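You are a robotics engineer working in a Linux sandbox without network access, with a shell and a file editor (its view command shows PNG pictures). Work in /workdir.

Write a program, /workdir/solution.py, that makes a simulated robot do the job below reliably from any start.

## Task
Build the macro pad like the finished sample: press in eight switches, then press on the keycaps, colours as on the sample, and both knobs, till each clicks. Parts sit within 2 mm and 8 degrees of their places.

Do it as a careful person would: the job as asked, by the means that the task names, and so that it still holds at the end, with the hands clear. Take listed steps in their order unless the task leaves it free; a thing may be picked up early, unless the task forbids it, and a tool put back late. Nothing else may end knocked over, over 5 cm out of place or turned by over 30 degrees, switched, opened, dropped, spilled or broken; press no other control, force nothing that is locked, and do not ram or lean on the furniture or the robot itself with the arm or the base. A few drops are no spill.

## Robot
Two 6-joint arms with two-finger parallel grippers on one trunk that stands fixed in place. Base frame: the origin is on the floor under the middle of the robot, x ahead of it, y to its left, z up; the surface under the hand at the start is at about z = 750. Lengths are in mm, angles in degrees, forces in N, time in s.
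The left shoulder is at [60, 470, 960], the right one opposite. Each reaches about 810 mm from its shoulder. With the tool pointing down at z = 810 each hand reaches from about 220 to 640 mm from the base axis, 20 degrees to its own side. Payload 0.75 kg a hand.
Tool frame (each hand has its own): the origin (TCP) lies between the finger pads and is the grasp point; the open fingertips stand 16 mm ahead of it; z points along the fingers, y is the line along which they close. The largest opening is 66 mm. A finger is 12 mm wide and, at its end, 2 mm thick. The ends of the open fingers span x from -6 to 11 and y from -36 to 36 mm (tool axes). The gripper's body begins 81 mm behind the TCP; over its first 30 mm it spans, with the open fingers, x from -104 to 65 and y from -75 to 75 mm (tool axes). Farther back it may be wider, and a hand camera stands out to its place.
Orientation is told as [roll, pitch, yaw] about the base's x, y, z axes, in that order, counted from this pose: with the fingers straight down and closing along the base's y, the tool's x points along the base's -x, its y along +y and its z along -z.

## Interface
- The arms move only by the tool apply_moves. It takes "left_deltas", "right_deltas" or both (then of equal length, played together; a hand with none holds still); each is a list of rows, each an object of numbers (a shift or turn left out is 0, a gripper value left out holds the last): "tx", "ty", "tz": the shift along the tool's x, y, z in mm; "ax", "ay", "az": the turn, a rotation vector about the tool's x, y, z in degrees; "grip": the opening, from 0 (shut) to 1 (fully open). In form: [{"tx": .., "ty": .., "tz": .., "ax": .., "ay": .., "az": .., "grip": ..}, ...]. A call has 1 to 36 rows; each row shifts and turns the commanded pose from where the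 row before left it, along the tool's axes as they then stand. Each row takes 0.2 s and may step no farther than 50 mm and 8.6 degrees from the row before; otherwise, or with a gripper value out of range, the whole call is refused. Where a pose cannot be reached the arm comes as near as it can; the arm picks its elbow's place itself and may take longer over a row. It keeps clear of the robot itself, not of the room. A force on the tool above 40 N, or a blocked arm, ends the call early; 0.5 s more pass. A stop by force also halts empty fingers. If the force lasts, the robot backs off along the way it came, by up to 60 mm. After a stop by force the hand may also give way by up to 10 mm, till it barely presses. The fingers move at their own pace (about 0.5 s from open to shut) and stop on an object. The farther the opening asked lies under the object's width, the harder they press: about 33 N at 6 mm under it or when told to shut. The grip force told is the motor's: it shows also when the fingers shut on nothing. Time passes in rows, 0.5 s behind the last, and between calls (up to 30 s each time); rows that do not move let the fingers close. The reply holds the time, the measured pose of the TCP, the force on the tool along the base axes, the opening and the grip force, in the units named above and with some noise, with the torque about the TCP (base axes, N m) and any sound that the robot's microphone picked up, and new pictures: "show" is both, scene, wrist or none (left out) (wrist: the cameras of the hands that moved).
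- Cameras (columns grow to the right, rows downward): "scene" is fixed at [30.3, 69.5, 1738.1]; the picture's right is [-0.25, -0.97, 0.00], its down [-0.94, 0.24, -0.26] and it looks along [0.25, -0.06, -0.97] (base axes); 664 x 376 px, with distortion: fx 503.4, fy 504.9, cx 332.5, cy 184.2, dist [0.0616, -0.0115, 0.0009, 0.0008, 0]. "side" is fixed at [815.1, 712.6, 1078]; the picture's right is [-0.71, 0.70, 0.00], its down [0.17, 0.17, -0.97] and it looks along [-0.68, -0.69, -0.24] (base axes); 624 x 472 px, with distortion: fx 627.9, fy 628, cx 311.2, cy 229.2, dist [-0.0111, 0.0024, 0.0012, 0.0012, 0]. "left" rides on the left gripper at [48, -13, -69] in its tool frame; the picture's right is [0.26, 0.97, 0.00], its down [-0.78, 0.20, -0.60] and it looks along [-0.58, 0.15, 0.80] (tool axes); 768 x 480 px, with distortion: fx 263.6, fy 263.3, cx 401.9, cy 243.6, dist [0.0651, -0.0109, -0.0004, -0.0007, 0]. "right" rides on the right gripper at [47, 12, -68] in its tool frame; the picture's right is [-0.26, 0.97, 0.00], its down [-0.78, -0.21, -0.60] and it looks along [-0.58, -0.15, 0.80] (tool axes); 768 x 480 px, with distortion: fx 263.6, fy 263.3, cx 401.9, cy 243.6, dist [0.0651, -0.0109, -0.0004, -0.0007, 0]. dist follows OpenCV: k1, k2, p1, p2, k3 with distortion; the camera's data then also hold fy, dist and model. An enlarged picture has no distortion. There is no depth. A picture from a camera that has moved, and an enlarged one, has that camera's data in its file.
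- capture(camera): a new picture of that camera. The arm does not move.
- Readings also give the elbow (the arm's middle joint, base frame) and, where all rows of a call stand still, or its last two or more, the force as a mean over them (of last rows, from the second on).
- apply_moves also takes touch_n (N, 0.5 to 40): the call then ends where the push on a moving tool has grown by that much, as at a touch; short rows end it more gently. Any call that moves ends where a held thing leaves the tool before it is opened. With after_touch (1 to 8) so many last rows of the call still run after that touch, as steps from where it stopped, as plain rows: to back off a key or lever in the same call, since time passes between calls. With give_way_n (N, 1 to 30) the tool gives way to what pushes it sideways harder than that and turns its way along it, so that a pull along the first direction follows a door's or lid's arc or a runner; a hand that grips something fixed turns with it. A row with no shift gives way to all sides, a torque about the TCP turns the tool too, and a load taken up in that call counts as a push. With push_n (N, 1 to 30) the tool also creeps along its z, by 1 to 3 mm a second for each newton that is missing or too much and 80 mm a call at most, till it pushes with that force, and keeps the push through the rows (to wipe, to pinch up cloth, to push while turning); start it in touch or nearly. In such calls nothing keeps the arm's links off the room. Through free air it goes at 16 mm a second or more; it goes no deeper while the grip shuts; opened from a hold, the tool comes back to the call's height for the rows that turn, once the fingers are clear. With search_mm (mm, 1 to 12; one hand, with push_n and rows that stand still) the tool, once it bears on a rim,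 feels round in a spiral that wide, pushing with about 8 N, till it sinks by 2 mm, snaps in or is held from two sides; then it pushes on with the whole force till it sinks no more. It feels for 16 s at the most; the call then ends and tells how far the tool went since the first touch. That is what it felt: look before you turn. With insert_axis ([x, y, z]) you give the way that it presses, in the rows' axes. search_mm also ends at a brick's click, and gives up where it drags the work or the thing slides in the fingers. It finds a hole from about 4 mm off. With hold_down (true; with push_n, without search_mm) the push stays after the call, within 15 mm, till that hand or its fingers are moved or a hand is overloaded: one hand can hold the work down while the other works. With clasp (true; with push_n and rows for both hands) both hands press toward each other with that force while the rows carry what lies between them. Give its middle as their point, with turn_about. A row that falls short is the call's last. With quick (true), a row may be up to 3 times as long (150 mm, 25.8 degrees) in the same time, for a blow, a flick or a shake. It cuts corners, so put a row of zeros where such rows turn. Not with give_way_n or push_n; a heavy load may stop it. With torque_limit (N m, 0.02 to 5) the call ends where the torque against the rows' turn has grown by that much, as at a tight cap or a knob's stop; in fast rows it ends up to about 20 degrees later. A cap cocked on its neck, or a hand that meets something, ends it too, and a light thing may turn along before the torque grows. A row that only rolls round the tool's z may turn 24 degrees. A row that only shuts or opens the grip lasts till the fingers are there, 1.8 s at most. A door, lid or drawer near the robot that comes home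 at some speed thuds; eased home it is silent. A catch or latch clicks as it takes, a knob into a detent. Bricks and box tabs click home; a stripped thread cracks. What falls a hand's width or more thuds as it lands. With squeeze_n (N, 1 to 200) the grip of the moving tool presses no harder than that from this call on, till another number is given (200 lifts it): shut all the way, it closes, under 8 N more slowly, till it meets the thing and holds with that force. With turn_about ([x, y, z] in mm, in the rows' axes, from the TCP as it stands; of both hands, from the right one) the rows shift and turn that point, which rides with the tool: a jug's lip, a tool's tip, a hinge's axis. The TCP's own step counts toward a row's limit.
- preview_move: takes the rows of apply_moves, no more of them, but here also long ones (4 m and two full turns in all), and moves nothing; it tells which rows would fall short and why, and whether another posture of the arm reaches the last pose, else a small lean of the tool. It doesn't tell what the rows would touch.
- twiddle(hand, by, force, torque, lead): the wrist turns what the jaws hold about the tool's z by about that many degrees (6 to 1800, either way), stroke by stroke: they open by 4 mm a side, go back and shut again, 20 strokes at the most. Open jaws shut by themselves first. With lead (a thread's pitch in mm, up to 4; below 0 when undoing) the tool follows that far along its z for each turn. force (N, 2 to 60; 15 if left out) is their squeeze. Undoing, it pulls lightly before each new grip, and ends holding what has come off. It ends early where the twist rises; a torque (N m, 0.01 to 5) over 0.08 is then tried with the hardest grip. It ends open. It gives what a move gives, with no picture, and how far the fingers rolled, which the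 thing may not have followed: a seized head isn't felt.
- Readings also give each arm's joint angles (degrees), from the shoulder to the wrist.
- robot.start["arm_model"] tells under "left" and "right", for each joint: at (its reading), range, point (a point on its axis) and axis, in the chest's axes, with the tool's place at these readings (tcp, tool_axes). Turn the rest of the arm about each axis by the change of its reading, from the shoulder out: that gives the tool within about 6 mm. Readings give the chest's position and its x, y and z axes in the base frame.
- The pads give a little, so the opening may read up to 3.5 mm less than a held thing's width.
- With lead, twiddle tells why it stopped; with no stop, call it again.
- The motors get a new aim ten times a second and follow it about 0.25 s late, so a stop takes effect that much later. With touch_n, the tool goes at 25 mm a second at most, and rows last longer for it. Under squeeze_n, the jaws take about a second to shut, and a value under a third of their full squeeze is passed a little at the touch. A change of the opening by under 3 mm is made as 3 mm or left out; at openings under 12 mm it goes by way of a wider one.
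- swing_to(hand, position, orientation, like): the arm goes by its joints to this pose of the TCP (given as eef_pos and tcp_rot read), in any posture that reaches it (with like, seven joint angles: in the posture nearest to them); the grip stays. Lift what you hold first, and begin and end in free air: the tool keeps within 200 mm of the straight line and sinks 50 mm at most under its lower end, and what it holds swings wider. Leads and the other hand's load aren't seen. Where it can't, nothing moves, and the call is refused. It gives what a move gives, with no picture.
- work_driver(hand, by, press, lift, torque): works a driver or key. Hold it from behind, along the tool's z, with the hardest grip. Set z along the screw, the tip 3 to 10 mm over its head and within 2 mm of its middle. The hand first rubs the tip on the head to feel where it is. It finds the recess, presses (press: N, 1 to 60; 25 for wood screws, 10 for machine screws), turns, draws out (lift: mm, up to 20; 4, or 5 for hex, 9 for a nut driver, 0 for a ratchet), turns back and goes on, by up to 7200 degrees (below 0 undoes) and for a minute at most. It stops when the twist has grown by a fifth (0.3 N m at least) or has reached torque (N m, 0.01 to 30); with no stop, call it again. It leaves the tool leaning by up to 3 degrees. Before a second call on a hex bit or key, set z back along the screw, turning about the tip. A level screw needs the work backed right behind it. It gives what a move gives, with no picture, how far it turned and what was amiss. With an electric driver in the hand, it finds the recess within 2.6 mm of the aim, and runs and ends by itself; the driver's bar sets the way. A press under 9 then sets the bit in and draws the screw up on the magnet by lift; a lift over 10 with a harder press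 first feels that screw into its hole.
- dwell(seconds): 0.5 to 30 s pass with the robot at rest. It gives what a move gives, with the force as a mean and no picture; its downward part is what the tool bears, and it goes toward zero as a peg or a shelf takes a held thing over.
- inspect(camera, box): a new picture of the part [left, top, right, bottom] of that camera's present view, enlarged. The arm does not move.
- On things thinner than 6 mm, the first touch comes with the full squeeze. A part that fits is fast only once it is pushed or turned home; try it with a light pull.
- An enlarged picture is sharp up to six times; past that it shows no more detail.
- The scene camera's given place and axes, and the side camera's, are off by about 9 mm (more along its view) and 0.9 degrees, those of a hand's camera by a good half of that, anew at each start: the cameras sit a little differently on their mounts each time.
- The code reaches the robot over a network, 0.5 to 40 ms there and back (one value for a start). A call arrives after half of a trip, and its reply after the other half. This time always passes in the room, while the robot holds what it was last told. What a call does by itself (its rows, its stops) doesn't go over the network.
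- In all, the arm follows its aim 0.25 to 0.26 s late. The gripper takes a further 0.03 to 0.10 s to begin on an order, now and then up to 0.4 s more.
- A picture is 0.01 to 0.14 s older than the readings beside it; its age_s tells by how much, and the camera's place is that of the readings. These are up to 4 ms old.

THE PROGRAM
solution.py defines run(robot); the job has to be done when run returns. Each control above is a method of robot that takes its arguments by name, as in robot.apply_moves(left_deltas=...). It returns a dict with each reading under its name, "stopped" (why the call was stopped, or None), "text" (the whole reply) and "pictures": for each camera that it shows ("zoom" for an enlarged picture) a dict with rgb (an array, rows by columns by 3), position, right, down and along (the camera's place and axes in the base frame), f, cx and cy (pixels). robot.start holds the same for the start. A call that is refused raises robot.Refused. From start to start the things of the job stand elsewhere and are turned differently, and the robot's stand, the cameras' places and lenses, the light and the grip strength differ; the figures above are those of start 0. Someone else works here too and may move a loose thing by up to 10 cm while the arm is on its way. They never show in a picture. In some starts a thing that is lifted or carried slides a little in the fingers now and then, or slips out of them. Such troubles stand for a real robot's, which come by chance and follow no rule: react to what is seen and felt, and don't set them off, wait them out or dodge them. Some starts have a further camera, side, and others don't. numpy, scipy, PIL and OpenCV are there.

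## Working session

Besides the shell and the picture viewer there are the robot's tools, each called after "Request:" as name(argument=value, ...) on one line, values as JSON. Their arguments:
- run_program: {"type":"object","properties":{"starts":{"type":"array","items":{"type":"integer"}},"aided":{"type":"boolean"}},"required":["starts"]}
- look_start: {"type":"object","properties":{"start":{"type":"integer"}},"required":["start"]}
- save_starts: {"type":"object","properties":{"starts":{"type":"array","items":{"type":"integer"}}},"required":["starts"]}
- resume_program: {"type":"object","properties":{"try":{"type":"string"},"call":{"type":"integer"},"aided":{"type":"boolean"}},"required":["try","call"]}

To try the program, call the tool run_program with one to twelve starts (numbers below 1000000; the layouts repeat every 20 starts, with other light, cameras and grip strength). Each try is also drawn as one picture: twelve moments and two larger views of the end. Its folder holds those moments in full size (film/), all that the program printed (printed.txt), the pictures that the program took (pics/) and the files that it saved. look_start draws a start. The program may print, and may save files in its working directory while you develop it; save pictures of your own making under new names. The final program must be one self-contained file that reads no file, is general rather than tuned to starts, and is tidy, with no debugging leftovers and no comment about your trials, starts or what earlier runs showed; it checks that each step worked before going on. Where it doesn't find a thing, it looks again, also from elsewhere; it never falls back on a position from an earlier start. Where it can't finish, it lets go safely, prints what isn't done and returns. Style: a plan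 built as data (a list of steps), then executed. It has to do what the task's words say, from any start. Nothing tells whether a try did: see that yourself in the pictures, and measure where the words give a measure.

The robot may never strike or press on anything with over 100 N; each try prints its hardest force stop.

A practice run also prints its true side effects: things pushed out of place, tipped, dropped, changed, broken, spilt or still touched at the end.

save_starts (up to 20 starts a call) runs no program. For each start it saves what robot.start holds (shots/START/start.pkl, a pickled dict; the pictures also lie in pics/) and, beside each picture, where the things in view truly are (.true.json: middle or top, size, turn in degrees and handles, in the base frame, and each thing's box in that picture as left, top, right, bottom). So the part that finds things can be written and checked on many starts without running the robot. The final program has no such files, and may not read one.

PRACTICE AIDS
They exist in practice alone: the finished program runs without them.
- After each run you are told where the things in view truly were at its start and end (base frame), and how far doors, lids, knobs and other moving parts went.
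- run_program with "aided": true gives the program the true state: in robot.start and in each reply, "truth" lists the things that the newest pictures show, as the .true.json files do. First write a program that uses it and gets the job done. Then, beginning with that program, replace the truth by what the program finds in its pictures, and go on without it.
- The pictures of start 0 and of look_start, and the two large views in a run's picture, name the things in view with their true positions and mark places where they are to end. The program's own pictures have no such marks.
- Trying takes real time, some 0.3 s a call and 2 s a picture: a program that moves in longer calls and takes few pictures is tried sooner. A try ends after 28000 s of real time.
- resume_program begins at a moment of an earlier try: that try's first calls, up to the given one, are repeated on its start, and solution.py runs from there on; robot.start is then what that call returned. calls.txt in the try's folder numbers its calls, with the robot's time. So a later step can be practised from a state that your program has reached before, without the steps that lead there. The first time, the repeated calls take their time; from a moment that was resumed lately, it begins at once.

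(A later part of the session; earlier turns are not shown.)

```bash
cd /workdir && ls && wc -l src/*.py dev/*.py solution.py && ls runs | tail -5
```

```text
dev
pics
runs
shots
solution.py
src
start0
   105 src/10_base.py
   164 src/20_shapes.py
   172 src/30_fit.py
   183 src/35_find.py
   204 src/40_chain.py
   285 src/50_arm.py
   123 src/60_grasp.py
   317 src/70_bench.py
   383 src/80_job.py
    10 dev/a1.py
     7 dev/a2.py
     4 dev/build.py
    17 dev/core.py
    20 dev/dbg.py
     3 dev/ed.py
    83 dev/exp1.py
    29 dev/exp10.py
    20 dev/exp11.py
    20 dev/exp2.py
    16 dev/exp3.py
    24 dev/exp4.py
    19 dev/exp5.py
    22 dev/exp6.py
    64 dev/exp7.py
    29 dev/exp8.py
    17 dev/exp9.py
   127 dev/explib.py
    16 dev/g1.py
    30 dev/g2.py
    31 dev/g3.py
    38 dev/g4.py
    30 dev/g5.py
    17 dev/g6.py
    34 dev/g7.py
    76 dev/ident.py
    22 dev/k1.py
    26 dev/k2.py
    13 dev/k3.py
    18 dev/k4.py
    58 dev/lib0.py
     9 dev/m2.py
    10 dev/m3.py
    11 dev/mont.py
    19 dev/p1.py
     9 dev/p2.py
    36 dev/p3.py
     6 dev/p4.py
    15 dev/p5.py
    29 dev/plot.py
    26 dev/r1.py
    10 dev/sm.py
    11 dev/sm2.py
    11 dev/summ.py
    10 dev/sv.py
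    17 dev/t1.py
    24 dev/t2.py
    17 dev/t3.py
    18 dev/t4.py
     6 dev/t5.py
    27 dev/t6.py
    24 dev/t_fall.py
    31 dev/t_fall2.py
    11 dev/t_fall3.py
    20 dev/t_fall4.py
    87 dev/trace.py
    11 dev/u1.py
    13 dev/u2.py
  2043 solution.py
  5437 total
023_start7
024_start0
024_start2
024_start7
025_start0
```

```bash
cd /workdir && cat src/80_job.py
```

```text
# ---------------------------------------------------------------- doing the job

HANDOVER = 7.0  # the strain that it is worth to spare a part the way by the other hand
TOO_AWKWARD = 60.0
MIDDLE = np.array([330.0, 0.0, DESK])  # where both hands reach
NUDGES = [(0, 0), (0, 0), (0.9, 0), (-0.9, 0), (0, 0.8), (0, -0.8)]  # of the aim, for each try at a seat
PRESSES = (3, 6, 9, 12, 16, 20, 25, 30)


@dataclass
class Load:
    """A part in a hand."""
    arm: Arm
    part: Part
    pose: np.ndarray  # in the tool's frame
    origin: np.ndarray  # the tool's pose when it took the part

    def blockers(self):
        return [(self.part.shape, self.arm.tool @ self.pose)]

    @property
    def foot(self):
        """The middle of the part's underside, in the tool's frame."""
        return self.pose[:3, 3]

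    @property
    def held(self):
        width = HANDLING[self.part.shape].width
        return width - 5 < self.arm.opening < width + 2


class Job:
    def __init__(self, robot):
        self.bench = Bench(robot)
        self.load = None
        self.heard = 0  # the clicks that came before the last part was brought to its seat
        self.silent = []  # the seats whose parts sit flush without having clicked

    # ------------------------------------------------ the steps of the plan

    def calibrate(self):
        self.bench.calibrate()

    def read_sample(self):
        self.bench.colours = self.bench.read_colours(SAMPLE)

    def find_parts(self):
        self.bench.search(ALL_SEATS)

    def mount(self, seat):
        """Bring a part to the seat and press it till it clicks."""
        if seat not in self.bench.filled:
            self.pick(*self.fetch(seat))
            self.insert(seat)
        if not self.clicked:
            self.press(seat)

    def compare(self):
        """See that the pad looks like the sample."""
        unlike = np.linalg.norm(self.bench.read_colours(CASE) - self.bench.colours, axis=1) > SAME_COLOUR
        if unlike.any():
            raise Trouble(f"caps {(np.flatnonzero(unlike) + 1).tolist()} don't look like the sample's")

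    def withdraw(self):
        for arm in self.bench.arms:
            arm.park()

    def recover(self):
        """After trouble: lift the hands clear, and put back what is held."""
        for arm in self.bench.arms:
            arm.rise()
        load = self.load
        if load and load.held:
            self.set_down(load.origin)
        elif load:
            here, back = load.arm.tool[:3, 3], gap(load.arm.tool, load.origin)[:3]
            self.bench.lose(load.part, here + min(0.5 * norm(back), 60) * unit(back))
            self.load = None

    # ------------------------------------------------ getting a part into the hand

    def fetch(self, seat):
        """Choose a part and a route to the seat. If need be, the part is set upright or handed over first."""
        bench, shape = self.bench, seat.shape
        for _ in range(8):
            bench.search([seat])
            parts = [part for part in bench.loose if bench.suits(part, seat)]
            if not parts:
                raise Lost(f"no part was found for {seat}")
            parts = [part for part in parts if bench.floor(part.centre) > DESK and part.setbacks < 2] or parts
            if not any(stands(part.pose) for part in parts):
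                self.tip_over(min(parts, key=lambda part: part.setbacks))
                continue
            around = [(SAMPLE, bench.pads[SAMPLE]), *bench.mounted()]
            ends = ways(bench.arms, shape, seat.turns(bench.pads[CASE]), NARROW, around)
            offers = []
            for part in filter(lambda part: stands(part.pose), parts):
                starts = ways(bench.arms, shape, all_sides(shape, part.pose), WIDE, bench.obstacles(part))
                direct = best_route(starts, ends, 2)
                detour = easiest(starts) + 2 * easiest(ends) + HANDOVER * 3 ** part.handovers
                offers.append((min(direct.strain, detour) + 5 * part.setbacks, part, direct, detour, starts))
            total, part, direct, detour, starts = min(offers, key=lambda offer: offer[0])
            if not np.isfinite(total):
                raise Unreachable(f"no hand can bring a part to {seat}")
            if direct.strain <= detour:
                return part, direct
            self.hand_over(part, starts, ends)
        raise Trouble(f"no part could be made ready for {seat}")

    def hand_over(self, part, starts, ends):
        """Stand a part where it can be taken with the grasp that its seat calls for."""
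        bench, shape = self.bench, part.shape
        arm = bench.use(min(starts, key=lambda key: starts[key][0])[0])
        offers = []
        for worry, spot in bench.free_spots(arm, MIDDLE, bench.arms):
            for yaw in [0] if shape is KNOB else [0, 30, 60]:
                there = ways(bench.arms, shape, all_sides(shape, flat_pose(spot, yaw)), WIDE, bench.obstacles(part))
                route = best_route(starts, there)
                offers.append((worry + route.strain + best_route(there, ends, 2).strain, route))
        total, route = min(offers, key=lambda offer: offer[0], default=(np.inf, None))
        part.handovers += 1
        if not np.isfinite(total):
            raise Unreachable(f"there is no place to hand a {shape.name} over")
        self.pick(part, route)
        self.set_down(route.end @ hold(shape, route.lean))

    def tip_over(self, part):
        """Take a fallen part with the hand leaning one way and let it go leaning the other, to turn it a quarter."""
        bench, shape = self.bench, part.shape
        opening, obstacles, offers = HANDLING[shape].width + WIDE, bench.obstacles(part), []
        for arm, start, (lean, then) in itertools.product(bench.arms, all_sides(shape, part.pose), TIPPING_LEANS):
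            after = hold(shape, then) @ inv(start @ hold(shape, lean)) @ part.pose
            if lean == then or after[2, 2] > part.pose[2, 2] + 0.3:
                effort = strain(arm, start @ hold(shape, lean), opening, obstacles) + 40 * (lean == then)
                offers.append((effort, Route(effort, arm, lean, start, None), then))
        offers = sorted((offer for offer in offers if np.isfinite(offer[0])), key=lambda offer: offer[0])
        if not offers:
            raise Unreachable(f"no hand can take the fallen {shape.name}")
        _, route, then = offers[min(part.setbacks, len(offers) - 1)]
        near = np.clip(part.centre, MIDDLE - [0, 150, 0], MIDDLE + [60, 350, 0])
        ends = [(worry, flat_pose(spot + 3 * UP, yaw) @ hold(shape, then))
                for worry, spot in bench.free_spots(bench.use(route.arm), near, [route.arm]) for yaw in range(0, 360, 30)]
        total, end = min(((worry + strain(route.arm, T, opening, obstacles), T) for worry, T in ends),
                         key=lambda offer: offer[0], default=(np.inf, None))
        if not np.isfinite(total):
            part.setbacks += 1
            raise Unreachable(f"there is no place to tip a {shape.name} over")
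        self.pick(part, route)
        self.set_down(end)

    def confirm(self, arm, part):
        """See from close by that the part is still there, and that it is what it seemed."""
        shape, before = part.shape, part.pose
        guesses = [before, *tilted(shape, before, 18, 6)]
        if shape is KNOB:
            guesses.append(before @ pose(2 * shape.centre, rot([180, 0, 0])))
        view, fit = self.bench.see(arm, shape, guesses, reach=7, depths=(-3, 0, 3) if shape is KNOB else (0,))
        other_cap = shape is CAP and (lettering(view, fit.pose) > 0.06 or norm(hue(view, fit.pose) - part.colour) > 0.7)
        if margin(shape, fit) < -0.08 or other_cap:
            self.bench.lose(part, part.centre)
            raise Lost(f"the {shape.name} isn't where it was seen")
        part.pose = fit.pose
        if angle(before[:3, 2], fit.pose[:3, 2]) > 40:
            raise Trouble(f"the {shape.name} lies another way than it seemed")

    def grasp_pose(self, part, route):
        """The tool's pose for taking a part, with the fingertips clear of what it stands on."""
        T = grasp_frame(part.shape, part.pose, yaw_of(route.start)) @ hold(part.shape, route.lean)
        lowest = apply(T, finger_points(HANDLING[part.shape].width + WIDE))[:, 2].min()
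        return shifted(T, max(0.0, self.bench.floor(part.centre) + 1.5 - lowest) * UP)

    def pick(self, part, route):
        arm, shape = self.bench.use(route.arm), part.shape
        part.setbacks += 1
        arm.travel(arm.posture(shifted(self.grasp_pose(part, route), 30 * UP)), HIGH, grip=HANDLING[shape].width + WIDE)
        self.confirm(arm, part)
        arm.go(shifted(self.grasp_pose(part, route), 12 * UP), fine=True)
        for attempt in range(5):
            _, fit = self.bench.see(arm, shape, [part.pose])
            if margin(shape, fit) < -0.2:
                raise Lost(f"the {shape.name} isn't seen between the fingers")
            part.pose = fit.pose
            grasp = self.grasp_pose(part, route)
            miss = gap(arm.tool, grasp)
            if attempt == 4 or norm(miss[:2]) < 2.0 and abs(miss[2]) < 0.9 + 0.2 * attempt:
                break
            arm.go(*[shifted(grasp, 8 * UP)] * (attempt > 0), grasp, fine=True)
        arm.set_grip(0, squeeze_n=SQUEEZE)
        held = inv(arm.tool) @ (squared(shape, part.pose, yaw_of(route.start)) if stands(part.pose) else part.pose)
        load = Load(arm, part, shifted(held, [0, -apply(held, shape.centre)[1], 0]), arm.tool)
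        if not load.held:
            arm.set_grip(HANDLING[shape].width + WIDE)
            raise Trouble(f"the fingers didn't close on the {shape.name}'s sides")
        self.load = load
        self.bench.loose.remove(part)

    def see_load(self):
        """Measure how the part sits in the fingers."""
        load, shape = self.load, self.load.part.shape
        middle = load.arm.tool @ load.pose @ pose(shape.centre)
        for turns, reach in (((0,), 2.0), ((0, -15, 15, -30, 30), 6.0)):
            guesses = [middle @ pose(0, rot([0, turn, 0])) @ pose(-shape.centre) for turn in turns]
            _, fit = self.bench.see(load.arm, shape, guesses, reach=reach, depths=(0,) if reach < 3 else (-3, 0, 3))
            if fit.score > SURE[shape] - 0.08:
                break
        if fit.score < SURE[shape] - 0.2 or not load.held:
            raise Lost(f"the {shape.name} isn't seen in the fingers")
        load.pose = inv(load.arm.tool) @ fit.pose

    def let_go(self):
        """Take the weight off the part, open the fingers a little, and rise."""
        arm = self.load.arm
        arm.send([arm.aim_for(arm.q, 0)])
        opening, self.load = arm.opening, None
        arm.set_grip(opening + NARROW)
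        arm.go(shifted(arm.tool, 10 * UP), shifted(arm.tool, 30 * UP), pace=15)

    def set_down(self, T):
        """Lower the tool through the pose T until its part touches down, and let the part go."""
        load, arm, part = self.load, self.load.arm, self.load.part
        points = np.vstack([apply(load.pose, part.shape.corners), finger_points(arm.opening)])
        lowest = points[apply(T, points)[:, 2].argmin()]
        floor = self.bench.floor(apply(T, lowest))
        T = shifted(T, (floor - apply(T, lowest)[2]) * UP)
        arm.travel(arm.posture(shifted(T, 25 * UP)), LOW)
        arm.go(shifted(T, 8 * UP), fine=True)
        arm.lower(lowest, floor - 1, 2, 4)
        part.pose = arm.tool @ load.pose
        if angle(part.pose[:3, 2], UP) < 10:
            self.bench.loose.append(part)
        else:
            self.bench.lose(part, part.centre)
        self.let_go()

    # ------------------------------------------------ getting it home

    @property
    def clicked(self):
        return self.bench.clicks > self.heard

    def seat_goal(self, seat):
        """The turn of the seat that suits the way the part is held."""
        load = self.load
        now = load.arm.tool @ load.pose
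        options = [(strain(load.arm, P @ inv(load.pose), load.arm.opening, []) + angle(P[:3, 0], now[:3, 0]) / 40, P)
                   for P in seat.turns(self.bench.pads[CASE])]
        effort, goal = min(options, key=lambda way: way[0])
        if effort > TOO_AWKWARD:
            raise Unreachable(f"{seat} can't be reached with the part held like this")
        return goal

    def insert(self, seat):
        """Lower the held part into its seat, and let it go only once it has gone in."""
        load, arm, rim = self.load, self.load.arm, HANDLING[seat.shape].rim
        hovering, self.heard = False, self.bench.clicks
        for nudge in NUDGES:
            if not hovering:
                arm.travel(arm.posture(shifted(self.seat_goal(seat), (rim + 30) * UP) @ inv(load.pose)), LOW)
            self.see_load()
            hovering = self.bench.see_case(arm, load.blockers)
            if hovering:
                goal = self.seat_goal(seat) @ pose([*nudge, 0])
                self.descend(arm, goal @ inv(load.pose), load.foot, rim - 0.5, 0.55)
                if self.push_in(goal):
                    self.bench.filled[seat] = load.part
                    self.let_go()
                    return
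                arm.go(shifted(arm.tool, 12 * UP), pace=15)
        raise Trouble(f"the part doesn't go into {seat}")

    @staticmethod
    def descend(arm, T, point, height, slack):
        """Hover just over the tool's pose T, so that on lowering its point passes that high over where it is at T."""
        spot = apply(T, point) + height * UP
        drop = arm.drop(point)
        arm.go(shifted(T, height * UP - 3 * drop), fine=True)
        arm.line_up(point, spot, 3, slack * np.array([1, 1, 1.1, 1.25, 1.5, 1.75, 2]))

    def push_in(self, goal):
        """Lower the held part toward its place and lean on it; returns whether it has found its way in."""
        load, arm, handling = self.load, self.load.arm, HANDLING[self.load.part.shape]

        def height():
            return apply(arm.tool, load.foot)[2] - goal[2, 3]

        with contextlib.suppress(Trouble):
            arm.lower(load.foot, goal[2, 3] + handling.rim - 2.5, 0, 3)
            arm.lower(load.foot, goal[2, 3] + height() - 1.5, 3)
            if load.part.shape is KNOB and height() < handling.entered:
                arm.go(shifted(goal, UP) @ inv(load.pose), pace=3)
            for force in handling.pushes:
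                if self.clicked or force > 9 and height() > handling.entered:
                    break
                arm.lower(load.foot, np.inf, force)
        if not (self.clicked or load.held):
            raise Lost(f"the {load.part.shape.name} has left the fingers")
        return self.clicked or height() < handling.entered

    def pressing_way(self, seat, turn):
        """The arm, the tool's turn and its tip for pressing a part; as the hand is now, but for a turn, if that does."""
        bench = self.bench
        top = apply(seat.pose(bench.pads[CASE]), seat.shape.height * UP)
        around, offers = [(SAMPLE, bench.pads[SAMPLE]), *bench.mounted(seat)], []
        for arm, lean, yaw in itertools.product(bench.arms, LEANS, range(-180, 180, 30)):
            R, tip = tool_turn(yaw_of(arm.tool) + 180 + turn + yaw, lean), fingertip(lean)
            effort = strain(arm, pose(top - R @ tip, R), 0, around) + abs(lean) / 20
            offers.append((effort + abs(yaw) / 60 + 3 * arm.parked, arm, R, tip))
        return min(offers, key=lambda offer: offer[0])[1:]

    def press(self, seat):
        """Press a part that rests in its seat home with the shut fingertips."""
        bench, shape = self.bench, seat.shape
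        for turn, highest in ((0, 3.8), (0, 3.0), (90, 2.2), (-90, 2.2)):
            arm, R, tip = self.pressing_way(seat, turn)
            above = pose(apply(seat.pose(bench.pads[CASE]), (shape.height + 22) * UP) - R @ tip, R)
            offset = gap(bench.use(arm).tool, above)
            if norm(offset[:3]) > 15 or norm(offset[3:]) > 10:
                arm.travel(arm.posture(above), LOW, grip=HANDLING[shape].width + NARROW)
            if not bench.see_case(arm):
                raise Lost("the case has been moved")
            self.check_seated(arm, seat, highest)
            top = apply(seat.pose(bench.pads[CASE]), shape.height * UP)
            arm.go(pose(top + 16 * UP - R @ tip, R), grip=0, squeeze_n=10)
            self.descend(arm, pose(top - R @ tip, R), tip, 3.5, 1.0)
            with contextlib.suppress(Trouble):
                arm.lower(tip, top[2] + 1, 0, 3)
                for force in itertools.takewhile(lambda _: not self.clicked, PRESSES):
                    arm.lower(tip, np.inf, force)
            arm.go(shifted(arm.tool, 30 * UP), pace=15)
            if self.clicked:
                return
            arm.set_grip(HANDLING[shape].width + NARROW)
        self.silent.append(seat)

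    def check_seated(self, arm, seat, highest):
        """A part that doesn't rest squarely in its seat counts as a loose one again."""
        bench, shape = self.bench, seat.shape
        rest = seat.pose(bench.pads[CASE])
        beside = [(other, T) for other, T in bench.mounted() if norm(gap(T, rest)[:2]) > 1]
        _, fit = bench.see(arm, shape, [rest, shifted(rest, 2.5 * UP)], beside, 4)
        off = apply(inv(rest), fit.pose[:3, 3])
        if fit.score < SURE[shape] - 0.1 or norm(off[:2]) > 2 or off[2] > highest:
            bench.lose(bench.filled.pop(seat), rest[:3, 3])
            raise Trouble(f"the part doesn't sit in {seat}")


@dataclass
class Step:
    title: str
    action: object  # a method of Job
    arguments: tuple = ()
    tries: int = 3


PLAN = [Step("calibrate the hands", Job.calibrate),
        Step("read the sample's colours", Job.read_sample),
        Step("find the parts", Job.find_parts),
        *[Step(f"press home {seat}", Job.mount, (seat,), 10) for seat in ALL_SEATS],
        Step("compare the pad with the sample", Job.compare)]
ENDING = [Step("put down what is held", Job.recover), Step("take the hands away", Job.withdraw)]


def carry_out(job, step):
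    """Try a step until it works; returns whether it did."""
    for attempt in range(step.tries):
        try:
            if attempt:
                job.recover()
            step.action(job, *step.arguments)
            return True
        except (Trouble, np.linalg.LinAlgError) as trouble:
            print(f"{step.title}: {trouble}")
    return False


def run(robot):
    job = Job(robot)
    left = list(itertools.dropwhile(lambda step: carry_out(job, step), PLAN))
    left += [step for step in ENDING if not carry_out(job, step)]
    undone = [f"hear {seat} click" for seat in job.silent] + [step.title for step in left]
    print("Not done: " + "; ".join(undone) if undone else "The macro pad is built.")
```

```bash
cd /workdir && cat src/10_base.py src/20_shapes.py src/30_fit.py
```

```text
import contextlib
import itertools
from dataclasses import dataclass, field

import cv2
import numpy as np
from scipy.spatial import ConvexHull
from scipy.spatial.transform import Rotation


class Trouble(Exception):
    """Something didn't go as planned."""


class Lost(Trouble):
    """A thing wasn't found where it was looked for."""


class Unreachable(Trouble):
    """The arm can't take a pose."""


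# ---------------------------------------------------------------- geometry

UP = np.array([0.0, 0.0, 1.0])
TOOL_DOWN = np.diag([-1.0, 1.0, -1.0])


def unit(v):
    v = np.asarray(v, float)
    return v / (np.linalg.norm(v, axis=-1, keepdims=True) + 1e-12)


def rot(degrees):
    """Rotation matrix of a rotation vector."""
    return cv2.Rodrigues(np.radians(np.asarray(degrees, float)))[0]


def rotvec(R):
    return Rotation.from_matrix(R[:3, :3]).as_rotvec(degrees=True)


def rot_between(a, b):
    """The smallest rotation that takes direction a to direction b."""
    axis = np.cross(a, b)
    return rot(unit(axis) * np.degrees(np.arctan2(np.linalg.norm(axis), np.dot(a, b))))


def angle(a, b):
    return float(np.degrees(np.arccos(np.clip(unit(a) @ unit(b), -1, 1))))


def pose(p=(0, 0, 0), R=None):
    T = np.eye(4)
    T[:3, 3] = p
    if R is not None:
        T[:3, :3] = R
    return T


def flat_pose(p, yaw=0.0):
    return pose(p, rot([0, 0, yaw]))


def inv(T):
    return pose(-T[:3, :3].T @ T[:3, 3], T[:3, :3].T)


def apply(T, points):
    return np.asarray(points, float) @ T[:3, :3].T + T[:3, 3]


def shifted(T, d):
    return pose(T[:3, 3] + d, T[:3, :3])


def gap(A, B):
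    """Shift (mm) and turn (degrees) that take pose A to pose B, in their common frame."""
    return np.r_[B[:3, 3] - A[:3, 3], rotvec(B[:3, :3] @ A[:3, :3].T)]


def moved(T, d):
    return pose(T[:3, 3] + d[:3], rot(d[3:]) @ T[:3, :3])


def between(A, B, share):
    return moved(A, share * gap(A, B))


def yaw_of(T):
    return float(np.degrees(np.arctan2(T[1, 0], T[0, 0])))


def wrap(degrees, period=360):
    return (degrees + period / 2) % period - period / 2


def box_corners(*spans):
    return np.array(list(itertools.product(*spans)), float)


def norm(v):
    return float(np.linalg.norm(v))


# ---------------------------------------------------------------- shapes of the things (mm)

DESK = 750.0
PLATE_HEIGHT = 18.0
CASE_HALF = np.array([64.0, 46.0])
PITCH = 19.05
KEYS = [np.array([-45.0 + PITCH * i, y]) for y in (-27.0, 27.0) for i in range(4)]
SHAFTS = [np.array([45.0, y]) for y in (-24.0, 24.0)]
ANY, BRIGHT, DARK, RED, BLUE = range(5)  # how the inner side of an edge differs from the outer one


def stands(T):
    """Whether a part is upright, or at most leans."""
    return angle(T[:3, 2], UP) < 42


def ring(half, radius, z, centre=(0, 0), steps=5):
    """Corners of a rounded rectangle, anticlockwise."""
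    t = np.radians(np.arange(4)[:, None] * 90 + np.linspace(0, 90, steps)).ravel()
    corner = np.repeat([[1, 1], [-1, 1], [-1, -1], [1, -1]], steps, 0) * (np.asarray(half) - radius)
    return np.c_[corner + radius * np.c_[np.cos(t), np.sin(t)] + centre, np.full(len(t), z)]


def circle(radius, z, centre=(0, 0), steps=32):
    t = np.arange(steps) * 2 * np.pi / steps
    return np.c_[radius * np.c_[np.cos(t), np.sin(t)] + centre, np.full(steps, z)]


def edges(loop, kind=ANY, step=1.0, margin=0.0):
    """Samples along a closed loop. Each row: point, tangent, kind of edge."""
    span = np.roll(loop, -1, 0) - loop
    length = np.linalg.norm(span, axis=1)
    keep = length > 2 * margin + 0.25
    loop, span, length = loop[keep], span[keep], length[keep]
    count = np.maximum(1, np.round((length - 2 * margin) / step)).astype(int)
    side = np.repeat(np.arange(len(loop)), count)
    share = (np.arange(len(side)) - (np.cumsum(count) - count)[side] + 0.5) / count[side]
    tangent = unit(span)[side]
    along = margin + share * (length[side] - 2 * margin)
    return np.c_[loop[side] + tangent * along[:, None], tangent, np.full(len(side), kind)]


class Solid:
    """A convex body."""

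    def __init__(self, *loops):
        self.corners = np.vstack(loops)
        self.planes = np.unique(ConvexHull(self.corners).equations.round(4), axis=0)

    def hides(self, points, eye, margin):
        """Which points have this body, grown by margin, between them and the eye."""
        depth = margin - self.planes[:, 3] - points @ self.planes[:, :3].T
        rate = (eye - points) @ self.planes[:, :3].T
        cut = depth / np.where(abs(rate) < 1e-9, 1e-9, rate)
        return np.where(rate < 0, cut, 0).max(1) < np.where(rate > 0, cut, 1).min(1)

    def distance(self, points):
        """About how far the points lie outside."""
        return (points @ self.planes[:, :3].T + self.planes[:, 3]).max(-1)

    def outline(self, eye, step=1.0):
        """Edge samples along the silhouette, anticlockwise as seen from the eye."""
        axes = rot_between(UP, unit(eye - self.corners.mean(0)))
        rays = (self.corners - eye) @ axes
        flat = (1000 * rays[:, :2] / -rays[:, 2:]).astype(np.float32)
        return edges(self.corners[cv2.convexHull(flat, returnPoints=False).ravel()], ANY, step)


@dataclass(eq=False)
class Shape:
    name: str
    solids: list  # the bodies that it is made of
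    creases: np.ndarray  # edge samples that are fixed on it
    outlined: list = field(default_factory=list)  # the bodies whose silhouettes count as edges
    lowest: float = -np.inf  # edges below this z don't count
    fallen: np.ndarray = None  # the creases that count instead if it doesn't stand upright

    def __post_init__(self):
        self.corners = np.vstack([s.corners for s in self.solids])
        self.hull = Solid(self.corners)
        self.height = self.corners[:, 2].max()
        self.centre = (self.corners.min(0) + self.corners.max(0)) / 2

    def hides(self, points, eye, margin):
        return np.any([s.hides(points, eye, margin) for s in self.solids], axis=0)

    def samples(self, T, eye):
        """The edge samples, in its own frame, that an eye sees if it is at the pose T."""
        eye = apply(inv(T), eye)
        creases, outlined = (self.creases, self.outlined) if self.fallen is None or stands(T) \
            else (self.fallen, self.solids)
        rows = np.vstack([creases] + [s.outline(eye) for s in outlined])
        rows = rows[rows[:, 2] > self.lowest]
        return rows[~self.hides(rows[:, :3], eye, -0.08)]


def make_switch():
    base = Solid(ring(6.3, 0.8, 0.0), ring(6.85, 0.8, 0.9), ring(6.95, 0.5, 5.0))
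    flange = Solid(ring(7.8, 0.8, 5.0), ring(7.8, 0.8, 6.0))
    top = Solid(ring(7.35, 0.8, 6.0), ring(6.5, 1.0, 11.15), ring(6.08, 0.8, 11.58))
    bars = [Solid(ring(h, 0.1, 11.6, steps=2), ring(h, 0.1, 15.17, steps=2)) for h in ((2.0, 0.66), (0.66, 2.0))]
    creases = np.vstack([
        edges(ring(3.32, 0, 11.6), RED, 0.5, 0.4),
        edges(ring(6.08, 0.8, 11.58), BRIGHT, 1.2, 0.3),
        edges(ring(6.5, 1.0, 11.15), ANY, 1.2, 0.3),
        edges(ring(7.8, 0.8, 6.0), ANY, 1.0, 0.3),
        edges(ring(7.8, 0.8, 5.0), BRIGHT, 1.2, 0.3)])
    fallen = np.vstack([edges(ring(6.3, 0.8, 0.0), ANY, 1.5, 0.3), edges(ring(7.8, 0.8, 5.0), BRIGHT, 0.4, 0.3)])
    return Shape("switch", [base, flange, top] + bars, creases, bars, fallen=fallen)


def make_cap():
    body = Solid(ring(9.0, 1.08, 0.0), ring(8.82, 1.08, 2.47), ring(7.25, 1.95, 10.87))
    top = edges(ring(7.25, 1.95, 10.87))
    rim = np.vstack([edges(ring(7.8, 0.4, 0.0)[::-1], DARK), edges(ring(9.0, 1.08, 0.0), ANY, 2.0)])
    return Shape("cap", [body], top, [body], fallen=np.vstack([top, rim]))


def make_knob():
    body = Solid(circle(9.5, 0.0), circle(10.0, 0.6), circle(10.0, 15.0), circle(9.04, 16.0))
    top = np.vstack([edges(circle(9.04, 16.0, steps=48)), edges(circle(10.0, 15.0))])
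    bore = np.vstack([edges(circle(9.4, -0.01, steps=48)), edges(circle(4.15, 0.0), ANY, 0.4)])
    return Shape("knob", [body], top, [body], fallen=np.vstack([top, bore]))


def make_case():
    """Its origin is the middle of the plate's top; x points to the knobs' end."""
    body = Solid(ring(CASE_HALF, 4.0, -PLATE_HEIGHT), ring(CASE_HALF, 4.0, -0.8), ring(CASE_HALF - 0.8, 3.5, -0.01))
    shafts = [Solid(circle(3.0, 0.0, c, 12), circle(3.0, 11.6, c, 12), circle(2.4, 12.0, c, 12)) for c in SHAFTS]
    creases = [edges(ring((35.0, 10.0), 0, 0.0, (-16.42, 0)), ANY, 2.0, 1.0),
               edges(ring(CASE_HALF - 0.3, 4.0, -0.35), BLUE, 4.0, 1.0)]
    creases += [edges(ring(7.75, 0, 0.0, c), DARK, 2.2, 1.0) for c in KEYS]
    creases += [edges(circle(5.5, 1.5, c, 16), ANY, 3.0) for c in SHAFTS]
    creases += [edges(circle(1.95, 0.05, (x, y), 8), ANY, 3.0) for x in (-59.55, 59.55) for y in (-41.5, 41.5)]
    return Shape("case", [body] + shafts, np.vstack(creases))


def make_sample():
    """The case with all its caps and knobs on."""
    tops = [Solid(apply(seat, shape.corners)) for shape in (CAP, KNOB) for seat in SEATS[shape]]
    return Shape("sample", CASE.solids + tops, CASE.creases[CASE.creases[:, 6] != DARK],
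                 [top for top in tops if top.corners[:, 0].max() > 40])


SWITCH, CAP, KNOB, CASE = make_switch(), make_cap(), make_knob(), make_case()
SEATS = {SWITCH: [pose([*c, -5.0]) for c in KEYS], CAP: [pose([*c, 5.3]) for c in KEYS],
         KNOB: [pose([*c, 2.0]) for c in SHAFTS]}
SAMPLE = make_sample()
PLATE = Shape("plate", CASE.solids[:1], CASE.creases)


def finger(side, opening):
    """The last 14 mm of one finger, in the tool's frame."""
    tip = np.array([[7.85, 0, 16], [7.85, 1.53, 16], [-2.14, 1.53, 16], [-2.14, 0, 16]])
    slope = np.array([[0.15, 0.09, -1], [0.19, 0.46, -1], [-0.34, 0.46, -1], [-0.34, 0.09, -1]])
    return (np.vstack([tip, tip + 45 * slope]) + [0, opening / 2 - 0.09, 0]) * [1, side, 1]


def make_fingers(opening):
    """Both fingers, in the tool's frame. Only their ends have edges, as they bulge farther up."""
    bodies = [Solid(finger(side, opening)) for side in (-1, 1)]
    return Shape("fingers", bodies, np.zeros((0, 7)), bodies, lowest=2.0)


# ---------------------------------------------------------------- fitting shapes to pictures

CONTRAST = np.array([[0, 0, 0], [0.58, 0.58, 0.58], [-0.58, -0.58, -0.58], [0.82, -0.41, -0.41], [-0.71, 0, 0.71]])


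class View:
    """An undistorted picture together with the believed pose of its camera."""

    def __init__(self, picture, camera):
        self.rgb = picture["rgb"]
        self.f = picture["f"]
        self.centre = np.array([picture["cx"], picture["cy"]])
        self.camera = camera
        self.soft = cv2.GaussianBlur(np.sqrt(self.rgb.astype(np.float32) + 6), (0, 0), 0.8)

    def reduced(self, point, scale):
        """The same view with no more than so many pixels per mm at a point."""
        share = scale / self.scale(point)
        if share > 0.9:
            return self
        rgb = cv2.resize(self.rgb, None, fx=share, fy=share, interpolation=cv2.INTER_AREA)
        cx, cy = (self.centre + 0.5) * share - 0.5
        return View({"rgb": rgb, "f": self.f * share, "cx": cx, "cy": cy}, self.camera)

    @property
    def eye(self):
        return self.camera[:3, 3]

    def project(self, points):
        p = apply(inv(self.camera), points)
        return p[..., :2] / np.maximum(p[..., 2:], 1.0) * self.f + self.centre

    def rays(self, pixels):
        flat = (np.asarray(pixels, float) - self.centre) / self.f
        return np.concatenate([flat, np.ones_like(flat[..., :1])], -1) @ self.camera[:3, :3].T

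    def on_level(self, pixels, z):
        """Where the pixels' rays meet the height z."""
        rays = self.rays(pixels)
        return self.eye + rays * (z - self.eye[2]) / np.minimum(rays[..., 2:], -1e-3)

    def inside(self, pixels, margin=2):
        size = np.array(self.rgb.shape[1::-1])
        return np.all((pixels > margin) & (pixels < size - 1 - margin), axis=-1)

    def scale(self, point):
        """Pixels per mm at a point."""
        return self.f / max(apply(inv(self.camera), point)[2], 1.0)

    def read(self, pixels, image=None):
        pixels = pixels.astype(np.float32)
        image = self.soft if image is None else image
        return cv2.remap(image, pixels[..., 0], pixels[..., 1], cv2.INTER_LINEAR, borderMode=cv2.BORDER_REPLICATE)

    def covered(self, points, blockers, margin=0.6):
        """Which points lie behind one of the (shape, pose) pairs."""
        hidden = np.zeros(len(points), bool)
        for shape, T in blockers:
            back = inv(T)
            hidden |= shape.hides(apply(back, points), apply(back, self.eye), margin)
        return hidden


class Edges:
    """The picture's edge strength across each visible edge sample of a shape at a pose."""

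    def __init__(self, view, shape, T, reach, blockers=()):
        rows = shape.samples(T, view.eye)
        self.total = len(rows)
        points = apply(T, rows[:, :3])
        pixels = view.project(points)
        keep = view.inside(pixels, 3) & ~view.covered(points, blockers)
        self.rows, self.points, self.pixels = rows[keep], points[keep], pixels[keep]
        self.view, self.reach = view, int(np.ceil(reach))
        if len(self.rows) < 8:
            raise Lost(f"too little of the {shape.name} is in view")
        tangent = unit(view.project(self.points + 0.1 * self.rows[:, 3:6] @ T[:3, :3].T) - self.pixels)
        self.normal = np.c_[-tangent[:, 1], tangent[:, 0]]
        across = np.arange(-self.reach - 2, self.reach + 3)
        line = self.pixels[:, None] + across[:, None] * self.normal[:, None]
        profile = sum(view.read(line + k * tangent[:, None]) for k in (-1.5, 0, 1.5)) / 3
        step = profile[:, :-2] - profile[:, 2:]
        kind = self.rows[:, 6].astype(int)
        signed = np.maximum(np.einsum("nsc,nc->ns", step, CONTRAST[kind]), 0)
        self.strength = np.where((kind == ANY)[:, None], np.linalg.norm(step, axis=2), signed)
        self.strength *= view.inside(line[:, 1:-1], 0)

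    def jacobian(self, points, pivot):
        """Pixels across each edge per mm and per degree (about the pivot) of the shape's motion."""
        axes = self.view.camera[:3, :3]
        p = (points - self.view.eye) @ axes
        pull = np.c_[self.normal, -(self.normal * p[:, :2]).sum(1) / p[:, 2]] * self.view.f / p[:, 2:]
        pull = pull @ axes.T
        return np.c_[pull, np.radians(np.cross(points - pivot, pull))]

    def peaks(self, count=4, floor=0.3):
        """Offsets and strengths of the strongest edges across each sample."""
        a, b, c = self.strength[:, :-2], self.strength[:, 1:-1], self.strength[:, 2:]
        height = np.where((b >= a) & (b > c) & (b > floor), b, 0)
        offset = np.arange(-self.reach, self.reach + 1) + 0.5 * (a - c) / np.minimum(a - 2 * b + c, -1e-6)
        best = np.argsort(-height, axis=1)[:, :count]
        return np.take_along_axis(offset, best, 1), np.take_along_axis(height, best, 1)

    def votes(self, offsets, blur):
        """How well edges are met if the samples move by these offsets (one row of them for each guess)."""
        place, height = self.peaks(6)
        grid = np.arange(-self.reach - 1, self.reach + 2)
        near = np.exp(-0.5 * ((grid[:, None] - place[:, None]) / blur) ** 2)
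        merit = (near * (height / (height + 1.0))[:, None]).max(2)
        merit[:, [0, -1]] = 0
        index = np.clip(np.rint(offsets).astype(int) + self.reach + 1, 0, len(grid) - 1)
        return merit[np.arange(len(merit)), index].mean(-1)


@dataclass
class Fit:
    pose: np.ndarray
    score: float  # share of the visible edge samples that lie on an edge of the picture
    visible: float  # share of the edge samples that nothing else hides
    spread: np.ndarray  # covariance of shift and turn about the shape's centre


def information(shift, turn, axes=np.eye(3)):
    """Inverse covariance of a pose, from its standard deviations along the given axes."""
    result = np.zeros((6, 6))
    result[:3, :3] = axes @ np.diag(1 / (np.ones(3) * shift) ** 2) @ axes.T
    result[3:, 3:] = axes @ np.diag(1 / (np.ones(3) * turn) ** 2) @ axes.T
    return result


def refine(view, shape, T, prior, info, blockers=(), reaches=(6, 3, 2)):
    """Pull the shape onto the picture's edges, held near the prior pose by the information matrix."""
    middle = pose(shape.centre)
    for reach in reaches:
        seen = Edges(view, shape, T, reach + 1, blockers)
        place, height = seen.peaks()
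        merit = height / (height + 0.7)
        index = np.arange(len(place))
        for width in np.geomspace(0.7 * reach, max(0.3 * reach, 0.7), 4):
            points = apply(T, seen.rows[:, :3])
            miss = place - ((view.project(points) - seen.pixels) * seen.normal).sum(1)[:, None]
            weight = merit / (1 + (miss / width) ** 2) ** 2
            pick = weight.argmax(1)
            miss, weight = miss[index, pick], weight[index, pick]
            J = seen.jacobian(points, apply(T, shape.centre))
            noise = max(width, 0.8) ** 2
            H = J.T @ (J * weight[:, None]) / noise + info
            pull = J.T @ (weight * miss) / noise + info @ gap(T @ middle, prior @ middle)
            T = moved(T @ middle, np.linalg.solve(H, pull)) @ inv(middle)
    hit = (merit[index, pick] > 0) * np.exp(-0.5 * (miss / 0.8) ** 2) * np.sqrt(merit[index, pick])
    return Fit(T, float(hit.mean()), len(hit) / seen.total, np.linalg.inv(H))


def locate(view, shape, guess, info, blockers=(), reach=4.0, tries=3, prior=None):
    """Search up to reach mm around the guess, then refine the best few places."""
    pivot = apply(guess, shape.centre)
    scale = view.scale(pivot)
    span = max(reach * scale, 3.0)
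    seen = Edges(view, shape, guess, 1.42 * span, blockers)
    pitch = max(1.0, span / 14)
    steps = np.arange(-np.ceil(span / pitch), np.ceil(span / pitch) + 1) * pitch
    shifts = np.stack(np.meshgrid(steps, steps), -1)
    score = seen.votes(shifts @ seen.normal.T, max(1.5, pitch)).astype(np.float32)
    tops = np.argwhere(score == cv2.dilate(score, np.ones((3, 3))))
    tops = sorted(tops, key=lambda ij: -score[tuple(ij)])[:tries]
    fits = []
    for ij in tops:
        start = shifted(guess, view.camera[:3, :2] @ shifts[tuple(ij)] / scale)
        fits.append(refine(view, shape, start, guess if prior is None else prior, info, blockers))
    return max(fits, key=lambda fit: fit.score)
```

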